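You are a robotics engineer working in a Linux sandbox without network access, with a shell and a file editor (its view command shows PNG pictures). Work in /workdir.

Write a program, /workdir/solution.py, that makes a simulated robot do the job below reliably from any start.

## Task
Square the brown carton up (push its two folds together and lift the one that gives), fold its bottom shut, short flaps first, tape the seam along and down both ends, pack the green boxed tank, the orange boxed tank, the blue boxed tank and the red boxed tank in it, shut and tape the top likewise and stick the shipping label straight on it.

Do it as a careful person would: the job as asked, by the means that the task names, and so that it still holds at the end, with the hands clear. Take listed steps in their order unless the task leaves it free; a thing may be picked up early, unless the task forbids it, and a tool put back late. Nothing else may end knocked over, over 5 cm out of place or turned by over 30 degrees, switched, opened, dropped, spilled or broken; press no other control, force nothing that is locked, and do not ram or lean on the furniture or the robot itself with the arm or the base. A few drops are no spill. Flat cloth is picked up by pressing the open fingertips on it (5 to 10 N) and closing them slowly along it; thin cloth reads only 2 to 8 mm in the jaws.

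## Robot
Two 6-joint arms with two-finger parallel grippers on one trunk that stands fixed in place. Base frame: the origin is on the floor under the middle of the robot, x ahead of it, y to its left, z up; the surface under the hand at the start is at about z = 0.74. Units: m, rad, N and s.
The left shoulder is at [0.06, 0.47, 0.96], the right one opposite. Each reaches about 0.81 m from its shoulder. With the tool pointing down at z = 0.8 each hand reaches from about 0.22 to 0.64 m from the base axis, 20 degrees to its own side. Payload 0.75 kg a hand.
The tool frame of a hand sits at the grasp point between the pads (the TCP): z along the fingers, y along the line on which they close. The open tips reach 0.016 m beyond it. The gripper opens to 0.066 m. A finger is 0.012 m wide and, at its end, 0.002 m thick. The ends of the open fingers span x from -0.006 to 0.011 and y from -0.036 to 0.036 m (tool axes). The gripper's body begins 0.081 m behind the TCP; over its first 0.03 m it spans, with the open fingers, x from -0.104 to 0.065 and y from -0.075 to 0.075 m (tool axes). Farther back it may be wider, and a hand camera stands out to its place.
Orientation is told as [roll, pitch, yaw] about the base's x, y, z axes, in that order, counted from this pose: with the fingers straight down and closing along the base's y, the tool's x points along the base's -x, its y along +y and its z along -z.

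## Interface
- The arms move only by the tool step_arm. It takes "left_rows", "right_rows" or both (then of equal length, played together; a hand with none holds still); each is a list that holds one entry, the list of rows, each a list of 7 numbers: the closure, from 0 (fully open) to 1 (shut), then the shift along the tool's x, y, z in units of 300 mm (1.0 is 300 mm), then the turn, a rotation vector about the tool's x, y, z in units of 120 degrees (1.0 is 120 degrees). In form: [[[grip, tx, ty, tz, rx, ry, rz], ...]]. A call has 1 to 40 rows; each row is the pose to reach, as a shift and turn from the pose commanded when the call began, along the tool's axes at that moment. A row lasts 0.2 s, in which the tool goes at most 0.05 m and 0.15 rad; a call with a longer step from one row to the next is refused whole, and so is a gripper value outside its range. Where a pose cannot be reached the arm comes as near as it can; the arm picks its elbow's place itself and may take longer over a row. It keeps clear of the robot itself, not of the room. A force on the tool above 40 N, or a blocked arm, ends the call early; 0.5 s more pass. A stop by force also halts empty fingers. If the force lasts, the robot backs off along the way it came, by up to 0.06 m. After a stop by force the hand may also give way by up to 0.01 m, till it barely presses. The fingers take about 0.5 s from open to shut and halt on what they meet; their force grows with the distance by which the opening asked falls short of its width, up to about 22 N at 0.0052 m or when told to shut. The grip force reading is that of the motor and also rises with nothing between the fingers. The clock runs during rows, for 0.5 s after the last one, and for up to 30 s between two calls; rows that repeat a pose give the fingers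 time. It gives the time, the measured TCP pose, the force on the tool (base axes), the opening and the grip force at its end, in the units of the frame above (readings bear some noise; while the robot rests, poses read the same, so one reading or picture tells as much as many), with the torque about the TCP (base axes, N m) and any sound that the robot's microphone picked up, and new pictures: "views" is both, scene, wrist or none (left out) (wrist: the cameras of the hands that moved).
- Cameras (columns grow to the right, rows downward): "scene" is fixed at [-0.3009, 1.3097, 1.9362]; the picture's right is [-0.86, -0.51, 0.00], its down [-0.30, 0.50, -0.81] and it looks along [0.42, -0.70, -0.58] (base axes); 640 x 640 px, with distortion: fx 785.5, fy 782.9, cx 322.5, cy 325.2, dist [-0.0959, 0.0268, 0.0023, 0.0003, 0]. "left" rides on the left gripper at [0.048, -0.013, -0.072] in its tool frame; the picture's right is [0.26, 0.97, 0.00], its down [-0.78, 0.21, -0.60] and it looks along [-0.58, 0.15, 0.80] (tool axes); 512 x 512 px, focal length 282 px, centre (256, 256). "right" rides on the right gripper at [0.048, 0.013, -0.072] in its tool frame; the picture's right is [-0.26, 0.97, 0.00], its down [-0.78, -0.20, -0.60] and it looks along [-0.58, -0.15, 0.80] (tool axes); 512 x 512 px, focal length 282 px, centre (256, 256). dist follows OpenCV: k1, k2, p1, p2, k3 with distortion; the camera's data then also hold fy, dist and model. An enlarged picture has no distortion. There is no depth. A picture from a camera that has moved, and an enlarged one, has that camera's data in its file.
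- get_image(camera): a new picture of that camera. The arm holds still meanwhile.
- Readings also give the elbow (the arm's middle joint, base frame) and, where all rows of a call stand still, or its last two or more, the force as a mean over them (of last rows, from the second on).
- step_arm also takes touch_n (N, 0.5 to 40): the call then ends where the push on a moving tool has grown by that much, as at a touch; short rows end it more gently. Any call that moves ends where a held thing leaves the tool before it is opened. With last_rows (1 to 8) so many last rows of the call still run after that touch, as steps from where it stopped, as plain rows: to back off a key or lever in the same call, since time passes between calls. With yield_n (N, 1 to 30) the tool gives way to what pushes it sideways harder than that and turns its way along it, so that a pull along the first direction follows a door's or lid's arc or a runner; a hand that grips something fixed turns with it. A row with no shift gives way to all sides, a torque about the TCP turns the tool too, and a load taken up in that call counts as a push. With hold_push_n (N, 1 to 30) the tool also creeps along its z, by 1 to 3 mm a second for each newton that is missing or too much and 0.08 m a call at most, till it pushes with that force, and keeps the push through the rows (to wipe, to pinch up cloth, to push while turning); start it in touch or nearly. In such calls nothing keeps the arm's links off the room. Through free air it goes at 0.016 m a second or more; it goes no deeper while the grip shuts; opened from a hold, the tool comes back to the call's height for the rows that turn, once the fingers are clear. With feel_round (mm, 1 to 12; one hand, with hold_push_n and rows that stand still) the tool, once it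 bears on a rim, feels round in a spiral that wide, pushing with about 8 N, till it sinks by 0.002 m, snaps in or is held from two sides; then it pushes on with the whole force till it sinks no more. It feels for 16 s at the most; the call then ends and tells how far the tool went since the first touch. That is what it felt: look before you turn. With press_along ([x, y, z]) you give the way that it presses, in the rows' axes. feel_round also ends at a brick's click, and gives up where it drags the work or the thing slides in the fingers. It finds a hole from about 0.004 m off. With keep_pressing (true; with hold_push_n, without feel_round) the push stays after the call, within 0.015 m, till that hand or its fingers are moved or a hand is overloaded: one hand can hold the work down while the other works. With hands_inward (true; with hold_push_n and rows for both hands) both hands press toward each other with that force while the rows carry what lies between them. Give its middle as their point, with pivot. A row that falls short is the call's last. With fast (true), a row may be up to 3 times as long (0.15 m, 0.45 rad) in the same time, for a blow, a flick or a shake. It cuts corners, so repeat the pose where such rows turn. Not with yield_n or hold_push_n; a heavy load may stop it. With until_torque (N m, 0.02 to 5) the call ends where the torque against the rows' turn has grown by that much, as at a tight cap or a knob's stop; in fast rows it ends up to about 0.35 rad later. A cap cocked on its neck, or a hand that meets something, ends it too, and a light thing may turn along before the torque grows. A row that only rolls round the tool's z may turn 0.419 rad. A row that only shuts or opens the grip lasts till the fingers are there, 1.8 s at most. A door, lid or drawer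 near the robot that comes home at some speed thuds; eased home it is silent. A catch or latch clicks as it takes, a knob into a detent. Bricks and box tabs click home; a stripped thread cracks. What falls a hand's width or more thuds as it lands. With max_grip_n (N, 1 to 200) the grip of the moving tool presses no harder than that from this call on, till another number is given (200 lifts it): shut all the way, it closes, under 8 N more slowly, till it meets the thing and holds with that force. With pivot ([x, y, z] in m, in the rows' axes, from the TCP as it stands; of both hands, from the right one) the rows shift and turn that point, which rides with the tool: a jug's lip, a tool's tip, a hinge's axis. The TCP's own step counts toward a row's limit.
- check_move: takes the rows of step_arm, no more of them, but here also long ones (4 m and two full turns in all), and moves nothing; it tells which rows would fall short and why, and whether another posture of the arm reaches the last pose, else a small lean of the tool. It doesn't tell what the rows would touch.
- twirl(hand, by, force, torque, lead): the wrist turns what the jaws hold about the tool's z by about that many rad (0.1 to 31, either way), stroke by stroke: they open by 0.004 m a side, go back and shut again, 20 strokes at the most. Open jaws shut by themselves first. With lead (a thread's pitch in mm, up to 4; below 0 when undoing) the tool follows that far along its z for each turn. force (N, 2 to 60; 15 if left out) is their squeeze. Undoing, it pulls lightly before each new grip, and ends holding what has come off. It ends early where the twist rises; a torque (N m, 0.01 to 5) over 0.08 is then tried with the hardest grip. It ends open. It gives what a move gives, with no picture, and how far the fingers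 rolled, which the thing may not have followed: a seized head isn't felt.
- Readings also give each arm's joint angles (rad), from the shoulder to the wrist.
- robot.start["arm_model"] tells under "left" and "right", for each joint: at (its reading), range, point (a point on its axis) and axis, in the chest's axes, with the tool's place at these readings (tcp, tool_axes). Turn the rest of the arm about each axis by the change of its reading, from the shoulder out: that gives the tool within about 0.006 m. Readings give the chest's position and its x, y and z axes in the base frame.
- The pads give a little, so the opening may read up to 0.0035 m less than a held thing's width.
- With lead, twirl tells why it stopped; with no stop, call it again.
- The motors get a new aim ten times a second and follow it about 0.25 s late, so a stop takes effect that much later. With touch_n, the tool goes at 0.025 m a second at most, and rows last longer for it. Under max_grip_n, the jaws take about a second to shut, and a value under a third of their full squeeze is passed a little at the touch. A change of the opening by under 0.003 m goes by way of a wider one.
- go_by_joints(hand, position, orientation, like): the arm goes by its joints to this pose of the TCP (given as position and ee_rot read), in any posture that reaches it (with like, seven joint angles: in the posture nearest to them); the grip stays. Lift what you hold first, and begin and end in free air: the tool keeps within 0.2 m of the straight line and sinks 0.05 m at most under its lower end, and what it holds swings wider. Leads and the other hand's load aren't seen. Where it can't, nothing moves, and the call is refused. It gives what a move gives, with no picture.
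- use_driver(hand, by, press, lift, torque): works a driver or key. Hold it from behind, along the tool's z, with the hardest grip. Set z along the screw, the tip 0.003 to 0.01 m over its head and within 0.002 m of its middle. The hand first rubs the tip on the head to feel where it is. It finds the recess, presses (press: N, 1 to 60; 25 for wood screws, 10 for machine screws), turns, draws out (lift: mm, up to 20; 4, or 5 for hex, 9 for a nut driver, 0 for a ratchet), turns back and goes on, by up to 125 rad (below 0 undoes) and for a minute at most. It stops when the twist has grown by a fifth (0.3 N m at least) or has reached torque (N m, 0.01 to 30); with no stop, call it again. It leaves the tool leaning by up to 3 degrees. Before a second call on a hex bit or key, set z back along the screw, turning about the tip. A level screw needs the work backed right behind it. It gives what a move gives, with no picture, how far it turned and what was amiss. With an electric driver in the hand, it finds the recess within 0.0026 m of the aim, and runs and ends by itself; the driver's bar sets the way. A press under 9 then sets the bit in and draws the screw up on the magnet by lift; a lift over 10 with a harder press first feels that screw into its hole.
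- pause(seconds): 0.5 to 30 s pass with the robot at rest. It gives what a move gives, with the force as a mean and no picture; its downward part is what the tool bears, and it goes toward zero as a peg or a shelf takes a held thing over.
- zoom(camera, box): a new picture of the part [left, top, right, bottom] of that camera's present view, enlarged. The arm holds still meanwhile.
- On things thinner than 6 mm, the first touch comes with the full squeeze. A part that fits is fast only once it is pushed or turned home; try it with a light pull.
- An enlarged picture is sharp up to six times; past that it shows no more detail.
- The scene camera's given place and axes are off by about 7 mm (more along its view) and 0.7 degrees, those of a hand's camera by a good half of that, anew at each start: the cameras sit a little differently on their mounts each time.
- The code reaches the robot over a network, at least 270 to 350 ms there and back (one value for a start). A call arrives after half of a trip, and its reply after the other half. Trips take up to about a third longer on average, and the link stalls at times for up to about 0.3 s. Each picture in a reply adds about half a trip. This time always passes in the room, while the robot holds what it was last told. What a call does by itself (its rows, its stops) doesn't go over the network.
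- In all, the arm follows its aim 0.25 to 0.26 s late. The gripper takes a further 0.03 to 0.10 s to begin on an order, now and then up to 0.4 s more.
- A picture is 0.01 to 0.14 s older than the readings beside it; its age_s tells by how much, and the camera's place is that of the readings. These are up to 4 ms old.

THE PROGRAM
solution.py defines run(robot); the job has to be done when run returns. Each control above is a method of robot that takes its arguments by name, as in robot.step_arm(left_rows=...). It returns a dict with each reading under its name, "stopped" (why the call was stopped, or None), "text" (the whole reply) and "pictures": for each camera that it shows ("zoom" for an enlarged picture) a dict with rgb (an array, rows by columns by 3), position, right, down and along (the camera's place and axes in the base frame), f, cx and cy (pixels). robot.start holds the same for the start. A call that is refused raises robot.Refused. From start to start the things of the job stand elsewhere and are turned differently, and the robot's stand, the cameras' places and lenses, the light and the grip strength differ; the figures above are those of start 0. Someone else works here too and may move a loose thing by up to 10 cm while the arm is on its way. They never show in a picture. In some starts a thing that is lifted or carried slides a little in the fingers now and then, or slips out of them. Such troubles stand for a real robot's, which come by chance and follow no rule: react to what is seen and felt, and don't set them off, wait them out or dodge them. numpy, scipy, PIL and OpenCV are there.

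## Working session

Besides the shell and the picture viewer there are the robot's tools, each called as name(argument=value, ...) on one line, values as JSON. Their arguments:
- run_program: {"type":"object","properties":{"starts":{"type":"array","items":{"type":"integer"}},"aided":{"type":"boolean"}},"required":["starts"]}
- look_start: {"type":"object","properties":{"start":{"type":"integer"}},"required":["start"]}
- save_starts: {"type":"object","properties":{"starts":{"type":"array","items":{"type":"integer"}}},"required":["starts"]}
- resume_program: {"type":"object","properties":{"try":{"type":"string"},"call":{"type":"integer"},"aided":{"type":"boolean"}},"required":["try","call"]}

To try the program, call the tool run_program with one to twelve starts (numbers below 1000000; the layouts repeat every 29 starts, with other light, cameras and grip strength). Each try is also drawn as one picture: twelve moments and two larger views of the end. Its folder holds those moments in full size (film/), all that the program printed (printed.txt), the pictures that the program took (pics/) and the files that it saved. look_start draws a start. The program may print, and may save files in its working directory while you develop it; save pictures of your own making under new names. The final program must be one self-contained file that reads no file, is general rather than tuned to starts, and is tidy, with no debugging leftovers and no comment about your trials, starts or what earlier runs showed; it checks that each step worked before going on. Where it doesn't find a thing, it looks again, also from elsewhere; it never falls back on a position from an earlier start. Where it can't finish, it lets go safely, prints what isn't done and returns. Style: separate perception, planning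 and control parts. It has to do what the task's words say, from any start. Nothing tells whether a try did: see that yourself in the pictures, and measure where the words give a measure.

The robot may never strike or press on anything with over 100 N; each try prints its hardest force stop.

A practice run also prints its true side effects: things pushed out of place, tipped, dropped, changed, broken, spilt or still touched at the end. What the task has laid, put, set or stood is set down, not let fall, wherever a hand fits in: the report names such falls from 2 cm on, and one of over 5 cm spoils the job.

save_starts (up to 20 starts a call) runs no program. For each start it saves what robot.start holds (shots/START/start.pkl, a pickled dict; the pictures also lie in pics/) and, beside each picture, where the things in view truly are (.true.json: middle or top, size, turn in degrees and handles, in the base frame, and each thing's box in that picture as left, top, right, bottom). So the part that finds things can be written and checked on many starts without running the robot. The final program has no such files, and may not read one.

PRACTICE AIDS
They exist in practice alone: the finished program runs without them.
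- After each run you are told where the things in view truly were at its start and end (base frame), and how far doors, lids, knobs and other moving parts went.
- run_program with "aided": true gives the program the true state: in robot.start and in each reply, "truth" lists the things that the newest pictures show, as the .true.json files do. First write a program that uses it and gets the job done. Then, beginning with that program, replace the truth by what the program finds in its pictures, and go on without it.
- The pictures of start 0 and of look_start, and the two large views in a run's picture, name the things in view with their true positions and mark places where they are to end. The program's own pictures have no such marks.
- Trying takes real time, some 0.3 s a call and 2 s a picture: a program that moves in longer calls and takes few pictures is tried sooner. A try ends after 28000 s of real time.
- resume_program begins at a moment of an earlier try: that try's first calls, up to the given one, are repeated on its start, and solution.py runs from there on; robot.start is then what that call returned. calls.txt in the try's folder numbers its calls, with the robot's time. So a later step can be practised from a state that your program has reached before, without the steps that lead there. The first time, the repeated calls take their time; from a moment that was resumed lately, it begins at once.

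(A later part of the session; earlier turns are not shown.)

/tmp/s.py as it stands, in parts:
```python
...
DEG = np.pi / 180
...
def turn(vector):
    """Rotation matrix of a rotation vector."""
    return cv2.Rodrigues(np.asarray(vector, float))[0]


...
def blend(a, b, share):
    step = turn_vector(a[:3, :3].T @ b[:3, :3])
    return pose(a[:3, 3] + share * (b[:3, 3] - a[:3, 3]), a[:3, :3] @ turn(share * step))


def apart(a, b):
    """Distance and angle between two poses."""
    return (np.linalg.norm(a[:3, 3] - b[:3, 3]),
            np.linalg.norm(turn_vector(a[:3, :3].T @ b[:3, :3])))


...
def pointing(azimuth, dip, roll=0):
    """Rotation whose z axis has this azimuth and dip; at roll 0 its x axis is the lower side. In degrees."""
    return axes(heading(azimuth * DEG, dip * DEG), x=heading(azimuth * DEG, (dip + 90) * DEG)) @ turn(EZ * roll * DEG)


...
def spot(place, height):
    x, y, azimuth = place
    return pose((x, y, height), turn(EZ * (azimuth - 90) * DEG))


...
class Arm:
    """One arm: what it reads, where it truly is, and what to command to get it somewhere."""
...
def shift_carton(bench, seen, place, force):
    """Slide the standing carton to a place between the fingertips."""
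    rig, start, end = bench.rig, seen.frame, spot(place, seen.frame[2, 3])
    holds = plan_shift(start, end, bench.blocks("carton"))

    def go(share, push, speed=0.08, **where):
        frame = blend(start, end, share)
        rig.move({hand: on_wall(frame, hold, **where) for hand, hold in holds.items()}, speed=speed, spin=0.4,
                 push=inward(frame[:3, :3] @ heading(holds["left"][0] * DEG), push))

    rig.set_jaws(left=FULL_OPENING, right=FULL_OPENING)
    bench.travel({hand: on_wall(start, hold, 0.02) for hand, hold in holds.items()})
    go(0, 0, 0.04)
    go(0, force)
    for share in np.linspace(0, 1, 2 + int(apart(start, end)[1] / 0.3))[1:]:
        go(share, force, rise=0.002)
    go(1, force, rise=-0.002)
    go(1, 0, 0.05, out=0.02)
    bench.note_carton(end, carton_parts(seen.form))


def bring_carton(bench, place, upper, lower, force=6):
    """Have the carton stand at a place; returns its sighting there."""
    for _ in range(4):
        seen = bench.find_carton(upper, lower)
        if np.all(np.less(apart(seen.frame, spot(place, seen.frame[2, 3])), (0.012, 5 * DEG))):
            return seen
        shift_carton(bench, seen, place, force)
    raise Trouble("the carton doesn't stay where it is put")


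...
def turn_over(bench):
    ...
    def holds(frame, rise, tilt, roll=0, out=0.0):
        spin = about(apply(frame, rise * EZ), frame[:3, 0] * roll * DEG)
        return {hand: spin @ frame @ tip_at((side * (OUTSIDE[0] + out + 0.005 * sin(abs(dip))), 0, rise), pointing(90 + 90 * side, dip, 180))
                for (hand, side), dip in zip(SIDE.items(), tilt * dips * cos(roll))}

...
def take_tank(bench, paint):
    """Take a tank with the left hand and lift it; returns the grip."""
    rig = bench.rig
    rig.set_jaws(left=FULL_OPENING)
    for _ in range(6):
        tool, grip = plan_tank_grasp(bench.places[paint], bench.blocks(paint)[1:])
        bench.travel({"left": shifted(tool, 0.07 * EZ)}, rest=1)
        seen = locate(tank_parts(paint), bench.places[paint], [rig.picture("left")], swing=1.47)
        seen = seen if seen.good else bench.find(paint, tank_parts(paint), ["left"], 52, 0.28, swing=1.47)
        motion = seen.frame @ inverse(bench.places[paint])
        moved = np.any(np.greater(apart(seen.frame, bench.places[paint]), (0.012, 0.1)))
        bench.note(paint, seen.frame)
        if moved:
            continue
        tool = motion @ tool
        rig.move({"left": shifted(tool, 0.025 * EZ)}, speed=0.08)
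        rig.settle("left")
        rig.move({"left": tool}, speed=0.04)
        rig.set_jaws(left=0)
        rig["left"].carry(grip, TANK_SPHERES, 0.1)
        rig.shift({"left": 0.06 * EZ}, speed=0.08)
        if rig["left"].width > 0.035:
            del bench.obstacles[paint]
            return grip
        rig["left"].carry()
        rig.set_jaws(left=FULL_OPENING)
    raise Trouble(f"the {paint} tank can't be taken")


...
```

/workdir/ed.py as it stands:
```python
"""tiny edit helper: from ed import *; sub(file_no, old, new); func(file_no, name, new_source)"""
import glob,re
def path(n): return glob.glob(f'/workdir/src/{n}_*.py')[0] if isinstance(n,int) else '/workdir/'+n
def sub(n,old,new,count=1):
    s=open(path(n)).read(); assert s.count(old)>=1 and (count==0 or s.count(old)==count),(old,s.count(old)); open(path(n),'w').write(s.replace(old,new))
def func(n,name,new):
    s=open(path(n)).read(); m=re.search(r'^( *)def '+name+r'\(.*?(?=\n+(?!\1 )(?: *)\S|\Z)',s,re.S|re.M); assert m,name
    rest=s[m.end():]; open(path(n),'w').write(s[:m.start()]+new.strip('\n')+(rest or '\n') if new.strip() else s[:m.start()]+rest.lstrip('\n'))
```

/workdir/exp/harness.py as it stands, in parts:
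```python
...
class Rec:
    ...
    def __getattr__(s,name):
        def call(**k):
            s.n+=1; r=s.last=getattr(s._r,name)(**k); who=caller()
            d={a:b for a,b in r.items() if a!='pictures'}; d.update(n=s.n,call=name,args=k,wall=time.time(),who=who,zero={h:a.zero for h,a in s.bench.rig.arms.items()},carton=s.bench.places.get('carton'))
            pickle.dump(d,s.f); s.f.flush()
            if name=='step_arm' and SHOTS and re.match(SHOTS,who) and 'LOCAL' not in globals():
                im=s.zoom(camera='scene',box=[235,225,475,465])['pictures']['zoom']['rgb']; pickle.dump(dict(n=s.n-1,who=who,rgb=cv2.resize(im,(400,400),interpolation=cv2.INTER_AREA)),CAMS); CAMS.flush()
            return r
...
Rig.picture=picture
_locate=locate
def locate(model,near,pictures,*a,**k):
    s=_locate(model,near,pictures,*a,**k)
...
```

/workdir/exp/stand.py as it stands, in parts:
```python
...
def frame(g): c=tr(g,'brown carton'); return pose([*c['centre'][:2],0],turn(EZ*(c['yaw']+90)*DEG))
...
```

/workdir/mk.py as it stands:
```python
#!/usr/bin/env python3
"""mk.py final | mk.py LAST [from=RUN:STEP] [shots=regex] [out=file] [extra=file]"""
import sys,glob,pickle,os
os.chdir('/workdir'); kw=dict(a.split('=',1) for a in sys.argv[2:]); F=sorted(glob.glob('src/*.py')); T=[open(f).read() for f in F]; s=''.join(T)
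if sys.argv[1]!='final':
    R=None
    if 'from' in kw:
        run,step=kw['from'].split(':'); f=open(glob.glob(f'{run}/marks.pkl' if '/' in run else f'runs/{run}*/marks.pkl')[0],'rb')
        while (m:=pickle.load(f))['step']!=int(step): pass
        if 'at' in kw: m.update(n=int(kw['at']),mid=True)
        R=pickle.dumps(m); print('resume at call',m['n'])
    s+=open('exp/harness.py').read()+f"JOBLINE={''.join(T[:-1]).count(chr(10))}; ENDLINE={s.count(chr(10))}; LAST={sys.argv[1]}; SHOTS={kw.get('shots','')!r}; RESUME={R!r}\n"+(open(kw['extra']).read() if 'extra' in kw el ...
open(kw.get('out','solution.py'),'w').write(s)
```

```bash
cd /workdir && cat exp/lab2.py | cut -c1-330; cat exp/s3.py | cut -c1-300 | head -30
```

```text
def lab(g,tag):
    t=tr(g,'shipping label') or {}; I=inverse(g.extra['N'])
    pickle.dump(dict(n=g.robot.n,arms={h:vars(a) for h,a in g.arms.items()},extra=g.extra),MARKS); MARKS.flush()
    log(g.robot.n,tag,'label',mm(apply(I,t.get('centre',[0,0,0]))),t.get('yaw'),t.get('tilt'),'tips',*[mm(apply(I@g[h].tool,[.003,0,.016])) for h in HANDS],g['right'].width,g.robot.last.get('heard') or '')
def pinch(F,P,pitch): return F@pose(P,turn(EY*pitch*DEG))@at_pt([0,0,0],aim(-35,0,-90))
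def sides(N,y,z,out,dips,roll,a=0): return {h:N@at_pt([s*(.083+out+.005*np.sin(dip*DEG)),y,z],turn(EX*a*DEG)@aim(90+90*s,dip,180-roll)) for (h,s),dip in zip(SIDE.items(),dips)}
def turn_over(g,N):
    g.move({},opening={'left':.066,'right':.012}); z=.859; y=.05; T=spot(.40,-.05,168); D=np.array([42,58])
    for h,P in sides(N,y,z,.02,D,180).items(): g.travel(h,P,carton_block(N,.93))
    g.move(sides(N,y,z,0,D,180),speed=.04,push=squeeze(N,3)); g.move(sides(N,y,z,0,D,180),push=squeeze(N,8),rest=2); pts(g,'squeezed')
    g.move(zipped([sides(blend(N,T,k),y,z+.03*k,0,D,180) for k in(.25,.5,.75,1)]),speed=.06,spin=.3,push=squeeze(blend(N,T,.5),8)); pts(g,'lift')
    g.move(zipped([sides(T,y,z+.03+.08*k,0,D*(1-.8*k),180) for k in(.25,.5,.75,1)]),speed=.06,spin=.3,push=squeeze(T,8)); pts(g,'lift')
    shot(g,(.4,-.05,.92),.6)
    for b in(90,180): g.move(zipped([sides(T,y*(1-a/90),z+.11,0,.2*D*np.cos(a*DEG),180,a) for a in np.linspace(b-80,b,9)]),speed=.06,spin=.5); pts(g,b); shot(g,(.4,-.05,.92),.6)
    g.move(zipped([sides(T,-y,.969-k*.165,0,(.2+.8*min(1,1.3*k))*np.array([42,50]),0) for k in np.linspace(.1,1,10)]),speed=.06,spin=.3); pts(g,'down')
    g.move(sides(T,-y,.805,.02,(42,50),0),speed=.05,push=squeeze(T,0)); pts(g,'free'); shot(g,(.4,-.05,.85),.5)
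def run(robot):
  g=begin(robot); h='right'
  try:
    N=g.extra['N']=shifted(standing(g),.925*EZ); B=carton_block(N,.93); path=g.extra.pop('lift')
    if 'LOCAL' in globals(): g[h].opening=.045; g[h].load=(0,0*EZ)
    g.move({h:shifted(g[h].goal,.1*EZ)}); flip(g,h); g.travel(h,path[-1],B[:6]+B[7:]); g.move({h:path[::-1][:2 if 'LOCAL' in globals() else 99]},speed=.08); g[h].load=(0,np.zeros(3)); g[h].cargo=np.zeros((0,4))
    g.move({},opening={h:.045}); g.move({h:shifted(path[0],.25*EZ)}); flip(g,h) if g[h].aim[4]<0 else 0
    F=pose([.555-.03*('LOCAL' in globals()),-.45,.815]); g.move({},opening={h:.016})
    S=lambda: (shot(g,apply(N,[-.04,0,0.02]),.22),lab(g,''))
    g.travel(h,pinch(F,[-.075,0,0],25),B); g.move({h:pinch(F,[-.045,0,0],25)},speed=.03); g.settle(h)
    g.move({},opening={h:0}); g.move({h:[pinch(F,[-.05,0,.02],25),pinch(F,[-.06,0,.06],25),pinch(F,[-.07,0,.2],25)]},speed=.05); lab(g,'up')
    L=N@pose([-.0415,0,0],turn(EZ*90*DEG))
    g.travel(h,pinch(L,[-.03,0,.09],15),B); g.settle(h); S()
    g.move({h:pinch(L,[-.032,0,.05],15)},speed=.03); S()
    g.move({h:pinch(L,[-.042,0,.025],20)},speed=.03); S()
    g.move({h:pinch(L,[-.045,0,.007],28)},speed=.03); S()
    tap=lambda y,z: N@at_pt([-.0415,y,z],aim(-90,60,0),[.008,0,.016])
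    def press(y):
        g.move({'left':[tap(y,.012),tap(y,0)]},speed=.04); g.move({'left':tap(y,0)},push={'left':-8*EZ},rest=3); lab(g,'pressed'); g.move({'left':tap(y,.015)},push={'left':0*EZ})
    g.move({},opening={'left':.04}); g.travel('left',tap(.04,.03),B); look(g,'left'); press(.045); press(.02); look(g,'left')
    g.move({},opening={h:.006}); lab(g,'open'); look(g,'left')
    g.move({h:pinch(L,[-.075,0,.009],28)},speed=.02); lab(g,'off'); look(g,'left')
    g.move({h:pinch(L,[-.12,0,.06],28)}); lab(g,'away'); press(-.005); press(-.028); press(-.048); g.move({'left':tap(.05,.08)},opening={'left':.066}); look(g,'left'); lab(g,'done')
    turn_over(g,standing(g))
  except Exception: log(traceback.format_exc(limit=-2))
def run(robot):
  g=begin(robot); h='right'; top=.925
  try:
    N=g.extra['N']=shifted(standing(g),top*EZ); t=N[:3,1]; B=carton_block(N,.98); g.travel('left',hold(N,-.003,.085,.07),B); take_gun(g,B)
    g.travel(h,gun_at(N,-.18,-.05,140),B); gst(g,'ready')
    g.move({'left':hold(N,-.003,.085,.025)},speed=.05,opening={'left':.066}); g.move({'left':hold(N,0,.085,0)},speed=.03,opening={'left':.04},push={'left':-14*EZ}); gst(g,'held')
    N=shifted(standing(g),top*EZ); regrip(g)
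    roll_to(g,N,[(-.14,-.052,140)])
    for f in(2,4,6): roll_to(g,N,[(-.14,-.052,140)],push={h:f*t})
    roll_to(g,N,[(-.14,z,140) for z in(-.04,-.03,-.02,-.01,0)])
    roll_to(g,N,[(-.138,.015,135),(-.13,.022,120)],push={h:2*t})
    roll_to(g,N,[(-.118,.012,100),(-.11,.012,95),(-.095,.012,90),(-.08,.012,90),(-.01,.012,90)],push={h:-7*EZ}); look(g,'left')
    g.move({'left':[hold(N,0,.085,.04)]},speed=.05,push={'left':0*EZ},opening={'left':.066})
    g.travel('left',hold(N,.062,0.02,.02,50,-160),carton_block(N,top)); g.move({'left':hold(N,.062,0.02,0,50,-160)},speed=.03,push={'left':-12*EZ}); gst(g,'side')
    N=shifted(standing(g),top*EZ)
    roll_to(g,N,[(.06,.012,80),(.1,.012,60),(.122,.012,45)])
    roll_to(g,N,[(.137,.009,40),(.145,-.003,30)],push={h:-1*EZ})
    roll_to(g,N,[(.14,z,30) for z in(-.008,-.02,-.03,-.04,-.05)],push={h:-6*t})
    roll_to(g,N,[(.14,-.055,45),(.142,-.055,60),(.146,-.055,70),(.15,-.055,80),(.2,-.055,60),(.215,-.055,60),(.23,-.055,60)],push={h:0*EZ})
    g.move({'left':shifted(g['left'].goal,.05*EZ)},push={'left':0*EZ}); g.travel('left',ASIDE,carton_block(N,.93)); g.move({h:gun_at(N,.2,0,60,-.1)}); shot(g,apply(N,[0,0.03,0]),.3)
  except Exception: log(traceback.format_exc(limit=-2))
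```

```bash
cd /workdir && python3 - <<'E'
from ed import *
sub(7,'''    """Slide the standing carton to a place between the fingertips."""
    rig, start, end = bench.rig, seen.frame, spot(place, seen.frame[2, 3])
''','''    """Slide the standing carton between the fingertips to a place, or half the way if it has far to turn."""
    rig, start, end = bench.rig, seen.frame, spot(place, seen.frame[2, 3])
    end = blend(start, end, 1 if apart(start, end)[1] < 48 * DEG else 0.5)
''')
sub(7,"for _ in range(4):\n        seen = bench.find_carton","for _ in range(6):\n        seen = bench.find_carton")
sub(7,"pointing(90 + 90 * side, dip, 180))\n                for (hand","pointing(90 + 90 * side, dip))\n                for (hand")
E
cat > two.sh <<'E'
#!/bin/bash
# two.sh A B [args]: two local layouts side by side
a=$1; b=$2; shift 2
(./loc.py $a "$@" > /tmp/la.txt 2>&1 & ./loc.py $b "$@" > /tmp/lb.txt 2>&1; wait); cat /tmp/la.txt; echo ======; cat /tmp/lb.txt
E
chmod +x two.sh; ./mk.py 8 out=/tmp/s.py; ./two.sh 0 8
```

```text
STEP 0 call 0 0s | seen 9s [440 70] 0 [2] | STEP 1 call 4 9s | seen 15s [442 69] 0 [2] | seen 52s [441 54] 0 [22] | seen 87s [379 -68] 73 [4 0 0 0 0 0 0 0 0] | STEP 2 call 40 87s | seen 110s [380 -71] 73 [-1 0 89 0 91 0 0 1 0] | seen 128s [400 -58] 106 [-1 0 89 0 91 0 0 1 0] | seen 148s [417 -40] 138 [0 0 89 0 91 0 0 1 0] | STEP 3 call 87 201s | seen 210s [419 -49] 138 [-2 70 90 70 92 0 0 1 0] | STEP 4 call 156 337s | seen 345s [421 -52] 139 [2 90 90 90 90 0 0 0 0] | seen 364s [408 -49] 168 [-1 90 90 90 90 0 0 0 0] | seen 400s [400 -15] 176 [2 0 0 0 0 90 90 90 90] | STEP 5 call 180 400s | STEP 6 call 234 513s | seen 519s [405 -18] 176 [2 0 0 -2 0 90 90 90 90] | seen 542s [416 -38] 138 [2 0 0 -2 0 90 90 90 90] | seen 568s [420 -39] 138 [2 0 91 -2 91 90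 90 90 90] | STEP 7 call 277 621s | seen 630s [417 -40] 138 [2 71 91 68 92 90 90 90 90] | STEP 8 call 336 747s | seen 755s [419 -41] 137 [2 90 90 90 90 90 90 90 90] | seen 823s [421 -41] 138 [2 90 90 90 90 90 90 90 90] | STEP 9 call 370 823s
TIGHT ?r.far=10 415l.far=19 417l.q2=8 419l.q2=8 477l.far=18 478l.far=18
CONTACTS left.finger0~table@27.7-59.4 left.finger1~table@27.7-27.7 right.finger1~table@28.7-33.2 feeder~gun.roller@28.8-738.9 carton.front-bottom~right.cam@158.1-167.2 carton~gun.roller@245.9-717.5 carton~gun.plate2@308.5-718.8 carton~gun.roll@309.0-722.8 left.finger0~tank.green@409.9-457.2 left.finger1~tank.green@409.9-423.5 carton.front-top~left.bracket@421.5-482.9 carton~tank.green@422.4-823.4 left.finger0~tank.orange@439.8-453.0 left.finger1~tank.orange@439.8-510.3 carton~tank.orange@453.0-823.4 left.finger0~tank.blue@470.4-481.7 left.finger1~tank.blue@470.4-481.7 tank.blue~tank.green@479.8-509.2 carton~tank.blue@481.7-823.4 left.finger0~tank.red@497.1-510.5 left.finger1~tank.red@497.1-509.2 carton~tank.red@509.2-823.4 carton.front-top~right.cam@559.9-587.1
MOVED carton 195 gun 11 green 406 orange 368 blue 404 red 490
sim 823s wall 117s
======
STEP 0 call 0 0s | seen 9s [447 10] 3 [2] | STEP 1 call 4 9s | seen 30s [451 4] 0 [2] | seen 65s [451 -11] 0 [22] | seen 101s [441 -66] 73 [4 0 0 0 0 0 0 0 0] | STEP 2 call 45 101s | seen 124s [441 -67] 73 [0 0 89 0 91 0 0 0 0] | seen 143s [432 -53] 106 [-1 0 89 0 90 0 0 0 0] | seen 163s [417 -40] 139 [-1 0 89 0 90 0 0 0 0] | STEP 3 call 92 215s | seen 225s [415 -44] 141 [-1 70 90 68 91 0 0 1 0] | STEP 4 call 154 345s | seen 352s [418 -46] 142 [2 90 90 90 90 0 0 0 0] | seen 371s [408 -48] 169 [-1 90 90 90 90 0 0 0 0] | seen 407s [399 -14] 175 [2 0 0 0 0 90 90 90 90] | STEP 5 call 178 407s | STEP 6 call 229 516s | seen 522s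 [397 -19] 177 [2 0 0 -1 0 90 90 90 90] | seen 545s [423 -43] 139 [2 0 0 -1 0 90 90 90 90] | seen 571s [420 -43] 138 [2 0 91 -1 93 90 90 90 90] | STEP 7 call 272 623s | seen 633s [421 -41] 138 [2 71 91 68 93 90 90 90 90] | STEP 8 call 337 757s | seen 764s [420 -43] 138 [2 90 90 90 90 90 90 90 90] | seen 838s [422 -47] 142 [2 90 90 90 90 90 90 90 90] | STEP 9 call 375 838s
TIGHT 264r.q6=7 266r.q6=7 272r.q6=6 281r.q6=6 285r.q6=7 287r.q6=7 321r.s=11 477l.far=13 478l.far=13
CONTACTS left.finger1~table@41.5-41.6 left.finger0~table@41.5-72.8 right.finger1~table@42.5-45.4 left.finger0~tank.green@70.4-459.8 carton.front-bottom~right.cam@172.8-181.8 carton~gun.roller@257.8-726.4 carton~gun.roll@317.2-732.5 left.finger1~tank.green@418.9-430.7 carton.front-top~left.bracket@428.7-484.5 carton~tank.green@429.6-838.3 left.finger0~tank.orange@444.7-455.6 left.finger1~tank.orange@444.7-513.2 carton~tank.orange@455.6-838.3 carton.back-top~left.wrist2@460.9-460.9 left.finger0~tank.blue@471.6-513.1 left.finger1~tank.blue@471.6-484.7 tank.blue~tank.green@481.5-513.2 carton~tank.blue@482.6-838.3 left.finger0~tank.red@498.4-513.3 left.finger1~tank.red@498.4-512.1 carton~tank.red@512.1-838.3 carton.front-top~right.cam@563.0-590.0 carton~gun.plate2@728.2-728.6 carton.front~right.rail@793.6-801.0
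MOVED carton 154 gun 5 green 338 orange 361 blue 330 red 415
sim 838s wall 113s
```

```bash
cd /workdir && python3 - <<'E'
from ed import *
sub('exp/harness.py',"carton=s.bench.places.get('carton'))","carton=s.bench.places.get('carton'),grip=getattr(s.bench.rig['right'],'_grip',None))")
sub('exp/harness.py',"_locate=locate\n","""_carry=Arm.carry
def carry(s,*a): _carry(s,*a); s._grip=a[0] if a else None
Arm.carry=carry
_locate=locate
""")
E
./mk.py 8 'shots=crease|fold_long|run_tape|turn_over|pack|stick_label'
```

```text
(no output)
```

run_program(starts=[0,1,2,4,6,8], aided=true)

```text
start 0: the program ran to its end; ended at 169 s after 80 calls; force stops 1, the hardest at 40 N; side effects: none; picture: runs/055_start0/film.png
truly, at the start (base frame, m): brown carton middle [0.44, 0.07, 0.742], turned -90.0 degrees; boxed tank middle [0.35, 0.275, 0.761], turned 3.0 degrees; brown carton inside top [0.395, 0.07, 0.823], turned -90.0 degrees; boxed tank middle [0.32, 0.394, 0.761], turned 75.0 degrees; boxed tank middle [0.482, 0.33, 0.761], turned 173.0 degrees; boxed tank middle [0.459, 0.461, 0.761], turned 29.0 degrees; shipping label middle [0.555, -0.45, 0.815], turned -90.0 degrees; brown carton back bottom flap middle [0.349, -0.09, 0.751], turned to 0.0 degrees (shut 90.0, open 0.0); brown carton front bottom flap middle [0.349, 0.07, 0.742], turned to 0.0 degrees (shut 90.0, open 0.0); brown carton left bottom flap middle [0.353, 0.115, 0.748], turned to 0.0 degrees (shut 90.0, open 0.0); brown carton back wall middle [0.44, -0.09, 0.751], turned to 178.0 degrees (shut 90.0, open 0.0); brown carton left wall middle [0.44, 0.115, 0.748], turned to 2.0 degrees (shut 90.0, open 0.0); brown carton back top flap middle [0.531, -0.09, 0.751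], turned to 0.0 degrees (shut 90.0, open 0.0); brown carton front top flap middle [0.531, 0.07, 0.742], turned to 0.0 degrees (shut 90.0, open 0.0); brown carton left top flap middle [0.527, 0.115, 0.748], turned to 0.0 degrees (shut 90.0, open 0.0); spray mask middle [0.375, 0.62, 0.754], turned -89.0 degrees
truly, at the end (base frame, m): brown carton middle [0.458, 0.066, 0.742], turned -85.0 degrees; boxed tank middle [0.348, 0.279, 0.761], turned 5.0 degrees; brown carton inside top [0.413, 0.063, 0.823], turned -85.0 degrees; boxed tank middle [0.32, 0.394, 0.761], turned 75.0 degrees; boxed tank middle [0.482, 0.33, 0.761], turned 173.0 degrees; boxed tank middle [0.459, 0.461, 0.761], turned 29.0 degrees; shipping label middle [0.555, -0.45, 0.815], turned -90.0 degrees; brown carton left wall middle [0.453, 0.116, 0.769], turned to 17.4 degrees (shut 90.0, open 0.0); brown carton right wall middle [0.475, -0.135, 0.766], turned to 17.4 degrees (shut 90.0, open 0.0); brown carton left top flap middle [0.541, 0.123, 0.77], turned to -1.0 degrees (shut 90.0, open 0.0); brown carton back wall middle [0.471, -0.086, 0.793], turned to 162.6 degrees (shut 90.0, open 0.0); brown carton left bottom flap middle [0.366, 0.108, 0.769], turned to 0.0 degrees (shut 90.0, open 0.0); brown carton right top flap middle [0.563, -0.127, 0.766], turned to -0.0 degrees (shut 90.0, open 0.0); brown carton right bottom flap middle [0.388, -0.142, 0.766], turned to -0.0 degrees (shut 90.0, open 0.0); red tape gun middle [0.458, -0.317, 0.769], turned 2.0 degrees; brown carton back top flap middle [0.562, -0.078, 0.793], turned to 0.0 degrees (shut 90.0, open 0.0)
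truly, parts that move: brown carton back bottom flap turns from 90 (shut) to 0 (open) degrees: 0 at the start, 0 to 0 on the way, 0 at the end; brown carton front bottom flap turns from 90 (shut) to 0 (open) degrees: 0 at the start, 0 to 0.2 on the way, 0.2 at the end; brown carton left bottom flap turns from 90 (shut) to 0 (open) degrees: 0 at the start, 0 to 0 on the way, 0 at the end; brown carton back wall turns from 90 (shut) to 0 (open) degrees: 178 at the start, 108.3 to 178 on the way, 162.6 at the end; brown carton left wall turns from 90 (shut) to 0 (open) degrees: 2 at the start, 2 to 71.7 on the way, 17.4 at the end; brown carton back top flap turns from 90 (shut) to 0 (open) degrees: 0 at the start, 0 to 0 on the way, 0 at the end; brown carton front top flap turns from 90 (shut) to 0 (open) degrees: 0 at the start, 0 to 1.4 on the way, 0 at the end; brown carton left top flap turns from 90 (shut) to 0 (open) degrees: 0 at the start, -1 to 0 on the way, -1 at the end

start 1: the program ran to its end; ended at 701 s after 399 calls; force stops 2, the hardest at 40 N; side effects: boxed blue is still touched; order carton left top is still touched; boxed orange does not stay where it was left; picture: runs/055_start1/film.png
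truly, at the start (base frame, m): brown carton middle [0.43, 0.015, 0.742], turned -75.0 degrees; boxed tank middle [0.417, 0.205, 0.761], turned 3.0 degrees; brown carton inside top [0.387, 0.004, 0.823], turned -75.0 degrees; boxed tank middle [0.393, 0.326, 0.761], turned 123.0 degrees; boxed tank middle [0.58, 0.212, 0.761], turned -79.0 degrees; boxed tank middle [0.534, 0.356, 0.761], turned 113.0 degrees; shipping label middle [0.602, -0.51, 0.815], turned -105.0 degrees; brown carton front bottom flap middle [0.342, -0.009, 0.742], turned to 0.0 degrees (shut 90.0, open 0.0); brown carton back bottom flap middle [0.384, -0.163, 0.751], turned to 0.0 degrees (shut 90.0, open 0.0); brown carton left bottom flap middle [0.334, 0.036, 0.748], turned to 0.0 degrees (shut 90.0, open 0.0); brown carton back wall middle [0.472, -0.139, 0.751], turned to 178.0 degrees (shut 90.0, open 0.0); brown carton left wall middle [0.418, 0.059, 0.748], turned to 2.0 degrees (shut 90.0, open 0.0); brown carton front top flap middle [0.518, 0.039, 0.742], turned to 0.0 degrees (shut 90.0, open 0.0); brown carton left top flap middle [0.502, 0.082, 0.748], turned to 0.0 degrees (shut 90.0, open 0.0); brown carton back top flap middle [0.56, -0.115, 0.751], turned to 0.0 degrees (shut 90.0, open 0.0); leaflet middle [0.734, 0.21, 0.873], turned -90.0 degrees
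truly, at the end (base frame, m): brown carton middle [0.345, -0.08, 0.797], turned 170.0 degrees; boxed tank middle [0.439, -0.025, 0.833], turned -95.0 degrees; boxed tank middle [0.534, 0.356, 0.761], turned 113.0 degrees; shipping label middle [0.602, -0.51, 0.815], turned -105.0 degrees; brown carton left top flap middle [0.487, -0.023, 0.879], turned to -3.2 degrees (shut 90.0, open 0.0); brown carton left wall middle [0.482, -0.022, 0.792], turned to 87.6 degrees (shut 90.0, open 0.0); brown carton front top flap middle [0.349, -0.081, 0.888], turned to 0.1 degrees (shut 90.0, open 0.0); brown carton back top flap middle [0.372, 0.081, 0.888], turned to 0.0 degrees (shut 90.0, open 0.0); brown carton back wall middle [0.369, 0.082, 0.797], turned to 92.4 degrees (shut 90.0, open 0.0); brown carton back bottom flap middle [0.359, 0.042, 0.746], turned to 89.9 degrees (shut 90.0, open 0.0); brown carton right top flap middle [0.235, 0.023, 0.888], turned to -0.0 degrees (shut 90.0, open 0.0); brown carton right wall middle [0.232, 0.024, 0.801], turned to 87.6 degrees (shut 90.0, open 0.0); red tape gun middle [0.587, -0.36, 0.769], turned -3.0 degrees; leaflet middle [0.734, 0.21, 0.873], turned -90.0 degrees; label feeder middle [0.627, -0.517, 0.777], turned -105.0 degrees; green t-shirt middle [0.301, -0.805, 0.778], its own corners (two of the hem, then the upper outer ends) [[0.331, -0.827, 0.745], [0.273, -0.817, 0.745], [0.206, -0.836, 0.745], [0.351, -0.761, 0.745]], the middle of its top edge [0.266, -0.8, 0.804], 18% lying open
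truly, parts that move: brown carton front bottom flap turns from 90 (shut) to 0 (open) degrees: 0 at the start, -1.4 to 90.3 on the way, 90 at the end; brown carton back bottom flap turns from 90 (shut) to 0 (open) degrees: 0 at the start, 0 to 90.3 on the way, 89.9 at the end; brown carton left bottom flap turns from 90 (shut) to 0 (open) degrees: 0 at the start, 0 to 124.8 on the way, 89.7 at the end; brown carton back wall turns from 90 (shut) to 0 (open) degrees: 178 at the start, 45 to 178 on the way, 92.4 at the end; brown carton left wall turns from 90 (shut) to 0 (open) degrees: 2 at the start, 2 to 135 on the way, 87.6 at the end; brown carton front top flap turns from 90 (shut) to 0 (open) degrees: 0 at the start, 0 to 2 on the way, 0.1 at the end; brown carton left top flap turns from 90 (shut) to 0 (open) degrees: 0 at the start, -3.2 to 0 on the way, -3.2 at the end; brown carton back top flap turns from 90 (shut) to 0 (open) degrees: 0 at the start, -1.2 to 10 on the way, 0 at the end

start 2: the program ran to its end; ended at 647 s after 352 calls; force stops 1, the hardest at 48 N; side effects: boxed orange is still touched; order carton right top is still touched; picture: runs/055_start2/film.png
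truly, at the start (base frame, m): brown carton middle [0.462, 0.034, 0.742], turned -101.0 degrees; boxed tank middle [0.369, 0.257, 0.761], turned -93.0 degrees; brown carton inside top [0.419, 0.043, 0.823], turned -101.0 degrees; boxed tank middle [0.403, 0.398, 0.761], turned -126.0 degrees; boxed tank middle [0.48, 0.229, 0.761], turned -20.0 degrees; boxed tank middle [0.527, 0.382, 0.761], turned 98.0 degrees; shipping label middle [0.596, -0.482, 0.815], turned -89.0 degrees; brown carton back bottom flap middle [0.343, -0.105, 0.751], turned to 0.0 degrees (shut 90.0, open 0.0); brown carton front bottom flap middle [0.373, 0.052, 0.742], turned to 0.0 degrees (shut 90.0, open 0.0); brown carton left bottom flap middle [0.385, 0.095, 0.748], turned to 0.0 degrees (shut 90.0, open 0.0); brown carton back wall middle [0.432, -0.123, 0.751], turned to 178.0 degrees (shut 90.0, open 0.0); brown carton left wall middle [0.471, 0.079, 0.748], turned to 2.0 degrees (shut 90.0, open 0.0); brown carton back top flap middle [0.522, -0.14, 0.751], turned to 0.0 degrees (shut 90.0, open 0.0); brown carton front top flap middle [0.552, 0.017, 0.742], turned to 0.0 degrees (shut 90.0, open 0.0); brown carton left top flap middle [0.557, 0.062, 0.748], turned to 0.0 degrees (shut 90.0, open 0.0)
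truly, at the end (base frame, m): brown carton middle [0.427, -0.108, 0.792], turned 180.0 degrees; boxed tank middle [0.463, -0.037, 0.767], turned 92.0 degrees; boxed tank middle [0.351, -0.026, 0.846], turned 86.0 degrees; boxed tank middle [0.48, 0.229, 0.761], turned -20.0 degrees; boxed tank middle [0.527, 0.382, 0.761], turned 98.0 degrees; shipping label middle [0.596, -0.482, 0.815], turned -89.0 degrees; brown carton right top flap middle [0.297, -0.027, 0.88], turned to -0.4 degrees (shut 90.0, open 0.0); brown carton right wall middle [0.297, -0.027, 0.792], turned to 87.6 degrees (shut 90.0, open 0.0); brown carton front top flap middle [0.427, -0.108, 0.884], turned to 0.0 degrees (shut 90.0, open 0.0); brown carton right bottom flap middle [0.338, -0.025, 0.745], turned to 89.7 degrees (shut 90.0, open 0.0); brown carton back top flap middle [0.421, 0.055, 0.884], turned to 0.5 degrees (shut 90.0, open 0.0); brown carton back wall middle [0.421, 0.055, 0.792], turned to 92.4 degrees (shut 90.0, open 0.0); brown carton front bottom flap middle [0.427, -0.068, 0.742], turned to 90.0 degrees (shut 90.0, open 0.0); brown carton back bottom flap middle [0.421, 0.014, 0.742], turned to 90.0 degrees (shut 90.0, open 0.0); brown carton left bottom flap middle [0.51, -0.028, 0.745], turned to 89.7 degrees (shut 90.0, open 0.0); brown carton left top flap middle [0.551, -0.026, 0.88], turned to 0.0 degrees (shut 90.0, open 0.0)
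truly, parts that move: brown carton back bottom flap turns from 90 (shut) to 0 (open) degrees: 0 at the start, 0 to 90.3 on the way, 90 at the end; brown carton front bottom flap turns from 90 (shut) to 0 (open) degrees: 0 at the start, -1.3 to 90.3 on the way, 90 at the end; brown carton left bottom flap turns from 90 (shut) to 0 (open) degrees: 0 at the start, 0 to 124.9 on the way, 89.7 at the end; brown carton back wall turns from 90 (shut) to 0 (open) degrees: 178 at the start, 45 to 178 on the way, 92.4 at the end; brown carton left wall turns from 90 (shut) to 0 (open) degrees: 2 at the start, 2 to 135 on the way, 87.6 at the end; brown carton back top flap turns from 90 (shut) to 0 (open) degrees: 0 at the start, -1.4 to 12.8 on the way, 0.5 at the end; brown carton front top flap turns from 90 (shut) to 0 (open) degrees: 0 at the start, 0 to 2 on the way, 0 at the end; brown carton left top flap turns from 90 (shut) to 0 (open) degrees: 0 at the start, 0 to 0 on the way, 0 at the end

start 4: the program ran to its end; ended at 608 s after 331 calls; force stops 0; side effects: boxed green is still touched; picture: runs/055_start4/film.png
truly, at the start (base frame, m): brown carton middle [0.49, -0.03, 0.742], turned -90.0 degrees; boxed tank middle [0.482, 0.366, 0.761], turned 4.0 degrees; brown carton inside top [0.445, -0.03, 0.823], turned -90.0 degrees; boxed tank middle [0.368, 0.331, 0.761], turned 84.0 degrees; boxed tank middle [0.437, 0.182, 0.761], turned -2.0 degrees; boxed tank middle [0.547, 0.27, 0.761], turned 2.0 degrees; shipping label middle [0.605, -0.55, 0.815], turned -90.0 degrees; brown carton front bottom flap middle [0.399, -0.03, 0.742], turned to 0.0 degrees (shut 90.0, open 0.0); brown carton left bottom flap middle [0.403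, 0.015, 0.748], turned to 0.0 degrees (shut 90.0, open 0.0); brown carton back bottom flap middle [0.399, -0.19, 0.751], turned to 0.0 degrees (shut 90.0, open 0.0); brown carton left wall middle [0.49, 0.015, 0.748], turned to 2.0 degrees (shut 90.0, open 0.0); brown carton right bottom flap middle [0.403, -0.235, 0.745], turned to -0.0 degrees (shut 90.0, open 0.0); brown carton back wall middle [0.49, -0.19, 0.751], turned to 178.0 degrees (shut 90.0, open 0.0); brown carton right wall middle [0.49, -0.235, 0.745], turned to 2.0 degrees (shut 90.0, open 0.0); brown carton left top flap middle [0.577, 0.015, 0.748], turned to 0.0 degrees (shut 90.0, open 0.0); brown carton front top flap middle [0.581, -0.03, 0.742], turned to 0.0 degrees (shut 90.0, open 0.0)
truly, at the end (base frame, m): brown carton middle [0.403, -0.099, 0.792], turned 174.0 degrees; boxed tank middle [0.449, -0.036, 0.978], turned -95.0 degrees; boxed tank middle [0.368, 0.331, 0.761], turned 84.0 degrees; boxed tank middle [0.547, 0.27, 0.761], turned 2.0 degrees; shipping label middle [0.605, -0.55, 0.815], turned -90.0 degrees; brown carton front top flap middle [0.403, -0.099, 0.884], turned to 1.0 degrees (shut 90.0, open 0.0); brown carton left top flap middle [0.534, -0.031, 0.88], turned to 0.0 degrees (shut 90.0, open 0.0); brown carton back top flap middle [0.413, 0.064, 0.884], turned to 0.3 degrees (shut 90.0, open 0.0); brown carton right top flap middle [0.282, -0.005, 0.88], turned to -0.0 degrees (shut 90.0, open 0.0); brown carton left wall middle [0.534, -0.031, 0.792], turned to 87.6 degrees (shut 90.0, open 0.0); brown carton back wall middle [0.413, 0.064, 0.793], turned to 92.4 degrees (shut 90.0, open 0.0); brown carton front bottom flap middle [0.407, -0.059, 0.742],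 turned to 90.1 degrees (shut 90.0, open 0.0); brown carton right wall middle [0.282, -0.005, 0.792], turned to 87.6 degrees (shut 90.0, open 0.0); brown carton back bottom flap middle [0.409, 0.023, 0.742], turned to 89.9 degrees (shut 90.0, open 0.0); leaflet middle [0.734, 0.16, 0.873], turned -90.0 degrees; red tape gun middle [0.515, -0.418, 0.769], turned -4.0 degrees
truly, parts that move: brown carton front bottom flap turns from 90 (shut) to 0 (open) degrees: 0 at the start, -1.4 to 90.3 on the way, 90.1 at the end; brown carton left bottom flap turns from 90 (shut) to 0 (open) degrees: 0 at the start, 0 to 125.1 on the way, 89.8 at the end; brown carton back bottom flap turns from 90 (shut) to 0 (open) degrees: 0 at the start, 0 to 90.3 on the way, 89.9 at the end; brown carton left wall turns from 90 (shut) to 0 (open) degrees: 2 at the start, 2 to 134.6 on the way, 87.6 at the end; brown carton right bottom flap turns from 90 (shut) to 0 (open) degrees: -0 at the start, -0 to 127.3 on the way, 89.8 at the end; brown carton back wall turns from 90 (shut) to 0 (open) degrees: 178 at the start, 45.4 to 178 on the way, 92.4 at the end; brown carton right wall turns from 90 (shut) to 0 (open) degrees: 2 at the start, 2 to 134.6 on the way, 87.6 at the end; brown carton left top flap turns from 90 (shut) to 0 (open) degrees: 0 at the start, 0 to 0 on the way, 0 at the end

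start 6: the program ran to its end; ended at 600 s after 328 calls; force stops 0; side effects: boxed green is still touched; picture: runs/055_start6/film.png
truly, at the start (base frame, m): brown carton middle [0.49, 0.07, 0.742], turned -90.0 degrees; boxed tank middle [0.374, 0.346, 0.761], turned -15.0 degrees; brown carton inside top [0.445, 0.07, 0.823], turned -90.0 degrees; boxed tank middle [0.493, 0.45, 0.761], turned -168.0 degrees; boxed tank middle [0.52, 0.259, 0.761], turned -34.0 degrees; boxed tank middle [0.547, 0.37, 0.761], turned 2.0 degrees; shipping label middle [0.605, -0.45, 0.815], turned -90.0 degrees; brown carton back bottom flap middle [0.399, -0.09, 0.751], turned to 0.0 degrees (shut 90.0, open 0.0); brown carton right bottom flap middle [0.403, -0.135, 0.745], turned to -0.0 degrees (shut 90.0, open 0.0); brown carton front bottom flap middle [0.399, 0.07, 0.742], turned to 0.0 degrees (shut 90.0, open 0.0); brown carton left bottom flap middle [0.403, 0.115, 0.748], turned to 0.0 degrees (shut 90.0, open 0.0); spray mask middle [0.425, 0.62, 0.754], turned -89.0 degrees; spray mask middle [0.495, 0.62, 0.754], turned -88.0 degrees; brown carton back wall middle [0.49, -0.09, 0.751], turned to 178.0 degrees (shut 90.0, open 0.0); spray mask middle [0.565, 0.62, 0.754], turned -92.0 degrees; brown carton left wall middle [0.49, 0.115, 0.748], turned to 2.0 degrees (shut 90.0, open 0.0)
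truly, at the end (base frame, m): brown carton middle [0.406, -0.098, 0.792], turned 174.0 degrees; boxed tank middle [0.379, 0.345, 0.824], turned -15.0 degrees; boxed tank middle [0.493, 0.45, 0.761], turned -168.0 degrees; boxed tank middle [0.524, 0.26, 0.761], turned -33.0 degrees; boxed tank middle [0.547, 0.37, 0.761], turned 2.0 degrees; shipping label middle [0.605, -0.45, 0.815], turned -90.0 degrees; brown carton back top flap middle [0.416, 0.065, 0.884], turned to 0.4 degrees (shut 90.0, open 0.0); brown carton back wall middle [0.416, 0.065, 0.792], turned to 92.4 degrees (shut 90.0, open 0.0); spray mask middle [0.425, 0.62, 0.754], turned -89.0 degrees; spray mask middle [0.495, 0.62, 0.754], turned -88.0 degrees; brown carton back bottom flap middle [0.412, 0.025, 0.742], turned to 90.0 degrees (shut 90.0, open 0.0); leaflet middle [0.734, 0.26, 0.873], turned -90.0 degrees; spray mask middle [0.565, 0.62, 0.754], turned -92.0 degrees; brown carton right top flap middle [0.285, -0.004, 0.88], turned to -0.0 degrees (shut 90.0, open 0.0); brown carton right wall middle [0.285, -0.004, 0.792], turned to 87.6 degrees (shut 90.0, open 0.0); spray mask middle [0.635, 0.62, 0.754], turned -90.0 degrees
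truly, parts that move: brown carton back bottom flap turns from 90 (shut) to 0 (open) degrees: 0 at the start, 0 to 90.3 on the way, 90 at the end; brown carton right bottom flap turns from 90 (shut) to 0 (open) degrees: -0 at the start, -0 to 127.5 on the way, 89.8 at the end; brown carton front bottom flap turns from 90 (shut) to 0 (open) degrees: 0 at the start, -1.4 to 90.3 on the way, 90.1 at the end; brown carton left bottom flap turns from 90 (shut) to 0 (open) degrees: 0 at the start, -0.4 to 126.5 on the way, 89.8 at the end; brown carton back wall turns from 90 (shut) to 0 (open) degrees: 178 at the start, 45 to 178 on the way, 92.4 at the end; brown carton left wall turns from 90 (shut) to 0 (open) degrees: 2 at the start, 2 to 135 on the way, 87.6 at the end; brown carton left top flap turns from 90 (shut) to 0 (open) degrees: 0 at the start, 0 to 0 on the way, 0 at the end; brown carton front top flap turns from 90 (shut) to 0 (open) degrees: 0 at the start, 0 to 3.7 on the way, 0.2 at the end

start 8: the program ran to its end; ended at 720 s after 424 calls; force stops 1, the hardest at 40 N; side effects: boxed red is still touched; order carton right top is still touched; picture: runs/055_start8/film.png
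truly, at the start (base frame, m): brown carton middle [0.447, 0.01, 0.742], turned -87.0 degrees; boxed tank middle [0.431, 0.225, 0.761], turned 111.0 degrees; brown carton inside top [0.402, 0.007, 0.823], turned -87.0 degrees; boxed tank middle [0.407, 0.37, 0.761], turned 93.0 degrees; boxed tank middle [0.564, 0.234, 0.761], turned 20.0 degrees; boxed tank middle [0.511, 0.363, 0.761], turned -92.0 degrees; shipping label middle [0.677, -0.507, 0.815], turned -104.0 degrees; brown carton back bottom flap middle [0.364, -0.155, 0.751], turned to 0.0 degrees (shut 90.0, open 0.0); brown carton back wall middle [0.455, -0.15, 0.751], turned to 178.0 degrees (shut 90.0, open 0.0); brown carton front bottom flap middle [0.355, 0.004, 0.742], turned to 0.0 degrees (shut 90.0, open 0.0); brown carton left bottom flap middle [0.357, 0.05, 0.748], turned to 0.0 degrees (shut 90.0, open 0.0); brown carton left wall middle [0.444, 0.055, 0.748], turned to 2.0 degrees (shut 90.0, open 0.0); brown carton back top flap middle [0.547, -0.145, 0.751], turned to 0.0 degrees (shut 90.0, open 0.0); brown carton left top flap middle [0.531, 0.059, 0.748], turned to 0.0 degrees (shut 90.0, open 0.0); brown carton front top flap middle [0.538, 0.015, 0.742], turned to 0.0 degrees (shut 90.0, open 0.0); spray mask middle [0.475, 0.57, 0.754], turned -89.0 degrees
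truly, at the end (base frame, m): brown carton middle [0.411, -0.108, 0.8], turned -177.0 degrees; boxed tank middle [0.379, -0.03, 0.822], turned 85.0 degrees; shipping label middle [0.677, -0.507, 0.815], turned -104.0 degrees; brown carton front top flap middle [0.401, -0.109, 0.891], turned to -1.4 degrees (shut 90.0, open 0.0); brown carton right top flap middle [0.298, -0.03, 0.862], turned to 45.3 degrees (shut 90.0, open 0.0); brown carton right wall middle [0.278, -0.033, 0.784], turned to 87.6 degrees (shut 90.0, open 0.0); brown carton back wall middle [0.397, 0.055, 0.798], turned to 92.4 degrees (shut 90.0, open 0.0); brown carton back top flap middle [0.386, 0.056, 0.889], turned to -1.3 degrees (shut 90.0, open 0.0); brown carton back bottom flap middle [0.405, 0.015, 0.748], turned to 90.0 degrees (shut 90.0, open 0.0); brown carton left top flap middle [0.519, -0.02, 0.901], turned to 0.0 degrees (shut 90.0, open 0.0); brown carton left wall middle [0.53, -0.02, 0.815], turned to 87.6 degrees (shut 90.0, open 0.0); red tape gun middle [0.659, -0.34, 0.769], turned 5.0 degrees; green t-shirt middle [0.351, -0.804, 0.778], its own corners (two of the hem, then the upper outer ends) [[0.381, -0.827, 0.745], [0.323, -0.817, 0.745], [0.257, -0.836, 0.745], [0.402, -0.761, 0.745]], the middle of its top edge [0.316, -0.8, 0.804], 18% lying open
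truly, parts that move: brown carton back bottom flap turns from 90 (shut) to 0 (open) degrees: 0 at the start, 0 to 90.3 on the way, 90 at the end; brown carton back wall turns from 90 (shut) to 0 (open) degrees: 178 at the start, 45 to 178 on the way, 92.4 at the end; brown carton front bottom flap turns from 90 (shut) to 0 (open) degrees: 0 at the start, -1.4 to 90.3 on the way, 90 at the end; brown carton left bottom flap turns from 90 (shut) to 0 (open) degrees: 0 at the start, -0.3 to 126.5 on the way, 89.7 at the end; brown carton left wall turns from 90 (shut) to 0 (open) degrees: 2 at the start, 2 to 135 on the way, 87.6 at the end; brown carton back top flap turns from 90 (shut) to 0 (open) degrees: 0 at the start, -2.2 to 11.2 on the way, -1.3 at the end; brown carton left top flap turns from 90 (shut) to 0 (open) degrees: 0 at the start, 0 to 0 on the way, 0 at the end; brown carton front top flap turns from 90 (shut) to 0 (open) degrees: 0 at the start, -1.4 to 2 on the way, -1.4 at the end
```

```bash
cd /workdir; ./v.py log 055; ./v.py calls 055:1 'take_gun|run_tape|surface|put_gun' cgb
```

```text
0 | S0@0 | S1@41 | FAIL 80 Trouble('stopped in row 3 (left hand): the force on the tool passed its limit at 40 N (the readings are from after the stop); the commanded pose is now the measured one') square_up:211 stand_up:153 move:1152 play:1190
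1 | S0@0 | S1@37 | S2@92 | S3@168 | S4@268 | S5@319 | FAIL 399 Trouble('stopped in row 4 (left hand): the force on the tool passed its limit at 40 N (the readings are from after the stop); the commanded pose is now the measured one') pack:417 move:1152 play:1190
2 | S0@0 | S1@37 | S2@92 | S3@168 | S4@271 | S5@311 | FAIL 352 Trouble('stopped in row 1 (left hand): the force on the tool passed its limit at 48 N (the readings are from after the stop); the commanded pose is now the measured one') pack:416 settle:1229 move:1152 play:1190
4 | S0@0 | S1@37 | S2@89 | S3@167 | S4@277 | S5@317 | q [-47. 61. 16. -21. 84. 47.] [-48. 64. 11. -19. 87. 46.] 0 | FAIL 331 Trouble("the left hand can't reach where it has to go") pack:415 move:1149 rows_for:1049
6 | S0@0 | S1@37 | S2@93 | S3@169 | S4@277 | S5@317 | FAIL 328 Trouble('there is no free way for the left hand') pack:413 travel:35 travel:1135
8 | S0@0 | S1@37 | S2@90 | S3@166 | S4@275 | S5@315 | FAIL 424 Trouble('stopped in row 7 (left hand): the force on the tool passed its limit at 40 N (the readings are from after the stop); the commanded pose is now the measured one') pack:417 move:1152 play:1190
173 260 C408,-38,871 az138 th87.6 t0 89,89,52,53  
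176 264 C408,-38,871 az138 th87.6 t0 89,89,52,53  
178 266 C408,-38,871 az138 th87.6 t0 89,89,52,53  
181 267 C408,-38,871 az138 th87.6 t0 89,89,52,53  
182 268 C408,-38,871 az138 th87.6 t0 89,89,52,53  
184 272 C408,-38,871 az138 th87.6 t0 89,89,52,53 G-139,-314,-107 w22.0 F4,-7,-4  
188 304 C408,-38,871 az138 th87.6 t0 89,89,52,53 G-2,-179,-50 w22.0 F-6,6,-4  
190 305 C408,-38,871 az138 th87.6 t0 89,89,55,60 G-1,-179,-50 w22.0 F-6,6,-3  
192 306 C408,-35,872 az137 th87.6 t0 90,90,90,90 G-1,-178,-50 w22.0 F-4,5,-3  
194 307 C408,-35,872 az137 th87.6 t0 90,90,90,90 G-4,-143,-58 w22.0 F8,-7,-6  
196 298 C408,-35,872 az137 th87.6 t0 90,90,90,90 G1,-146,-51 w22.0 F7,-6,-6  
200 299 C408,-35,872 az137 th87.6 t0 90,90,90,90 G-1,-140,-52 w22.0 F7,-8,-6  
201 309 C408,-35,872 az137 th87.6 t0 90,90,90,90 G-2,-138,-45 w22.0 F-6,1,-4  rip
203 311 C408,-35,872 az137 th87.6 t0 90,90,90,90 G-1,-137,-31 w22.0 F-1,-5,-8  rip
207 311 C408,-34,872 az137 th87.6 t1 90,90,90,90 G-2,-135,-1 w22.3 F0,-4,-8  rip
209 312 C408,-34,872 az137 th87.6 t1 90,90,90,90 G1,-116,26 w22.3 F8,-6,-3  
211 313 C408,-34,872 az137 th87.6 t1 90,90,90,90 G4,-116,19 w22.0 F8,-3,-3  
213 298 C408,-34,872 az137 th87.6 t1 90,90,90,90 G0,-117,17 w22.0 F1,-1,-8  
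215 299 C408,-34,872 az137 th87.6 t0 90,90,90,90 G-2,-118,16 w22.0 F7,-1,-3  
216 316 C408,-34,871 az137 th87.6 t0 90,90,90,90 G-10,-108,9 w22.0 F6,-4,3  rip
218 316 C408,-34,871 az137 th87.6 t0 90,90,90,90 G-11,-79,10 w22.0 F6,-3,2  rip
220 316 C408,-34,871 az137 th87.6 t0 90,90,90,90 G-9,-54,9 w22.0 F6,-2,2  rip
222 316 C408,-34,871 az137 th87.6 t0 90,90,90,90 G-10,-22,9 w22.0 F6,-1,2  rip
224 317 C405,-38,871 az137 th87.6 t0 90,90,90,90 G-10,-22,10 w22.0 F5,-1,1  
226 318 C405,-38,871 az137 th87.6 t0 90,90,90,90 G-11,-22,10 w22.0 F4,-1,2  
228 319 C406,-40,871 az137 th87.6 t0 90,90,90,90 G-11,-22,10 w22.0 F4,-1,0  
230 321 C406,-40,871 az137 th87.6 t0 90,90,90,90 G-7,14,10 w22.0 F-5,-1,-2  rip
232 321 C406,-40,871 az137 th87.6 t0 90,90,90,90 G-7,53,9 w22.0 F-6,-3,-3  rip
234 321 C406,-40,871 az137 th87.6 t0 90,90,90,90 G-5,94,9 w22.0 F-6,-4,-4  rip
236 321 C406,-40,871 az137 th87.6 t0 90,90,90,90 G-5,115,10 w22.0 F-6,-6,-6  
238 322 C406,-40,871 az137 th87.6 t0 90,90,90,90 G-2,145,0 w22.0 F-8,-10,-6  
242 298 C406,-40,871 az137 th87.6 t0 90,90,90,90 G0,147,-12 w22.0 F10,11,-4  
247 299 C406,-40,871 az137 th87.6 t0 90,90,90,90 G-3,138,-14 w22.0 F9,11,-4  
254 325 C408,-41,871 az137 th87.6 t0 90,90,90,90 G-3,127,-52 w22.7 F2,5,-2  
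256 326 C408,-41,871 az137 th87.6 t0 90,90,90,90 G-1,163,-50 w22.7 F6,6,-1  snap
258 327 C408,-41,871 az137 th87.6 t0 90,90,90,90 G1,240,-53 w22.7 F-8,-9,-6  
260 328 C408,-40,871 az138 th87.6 t0 90,90,90,90 G2,240,-52 w22.7 F-8,-9,-6  
263 280 C350,-97,871 az138 th87.6 t0 _,90,90,90 G-138,-317,-105 w22.0 F5,-7,-5  
264 281 C350,-97,871 az138 th87.6 t0 _,90,90,_ G-63,-491,-150 w22.0 F1,-1,-1  
265 283 C350,-97,871 az138 th87.6 t0 _,90,90,_  
266 284 C350,-97,871 az138 th87.6 t0 _,90,90,_  
267 285 C350,-97,871 az138 th87.6 t0 _,90,90,90  
268 287 C350,-97,871 az138 th87.6 t0 _,90,90,90  
```

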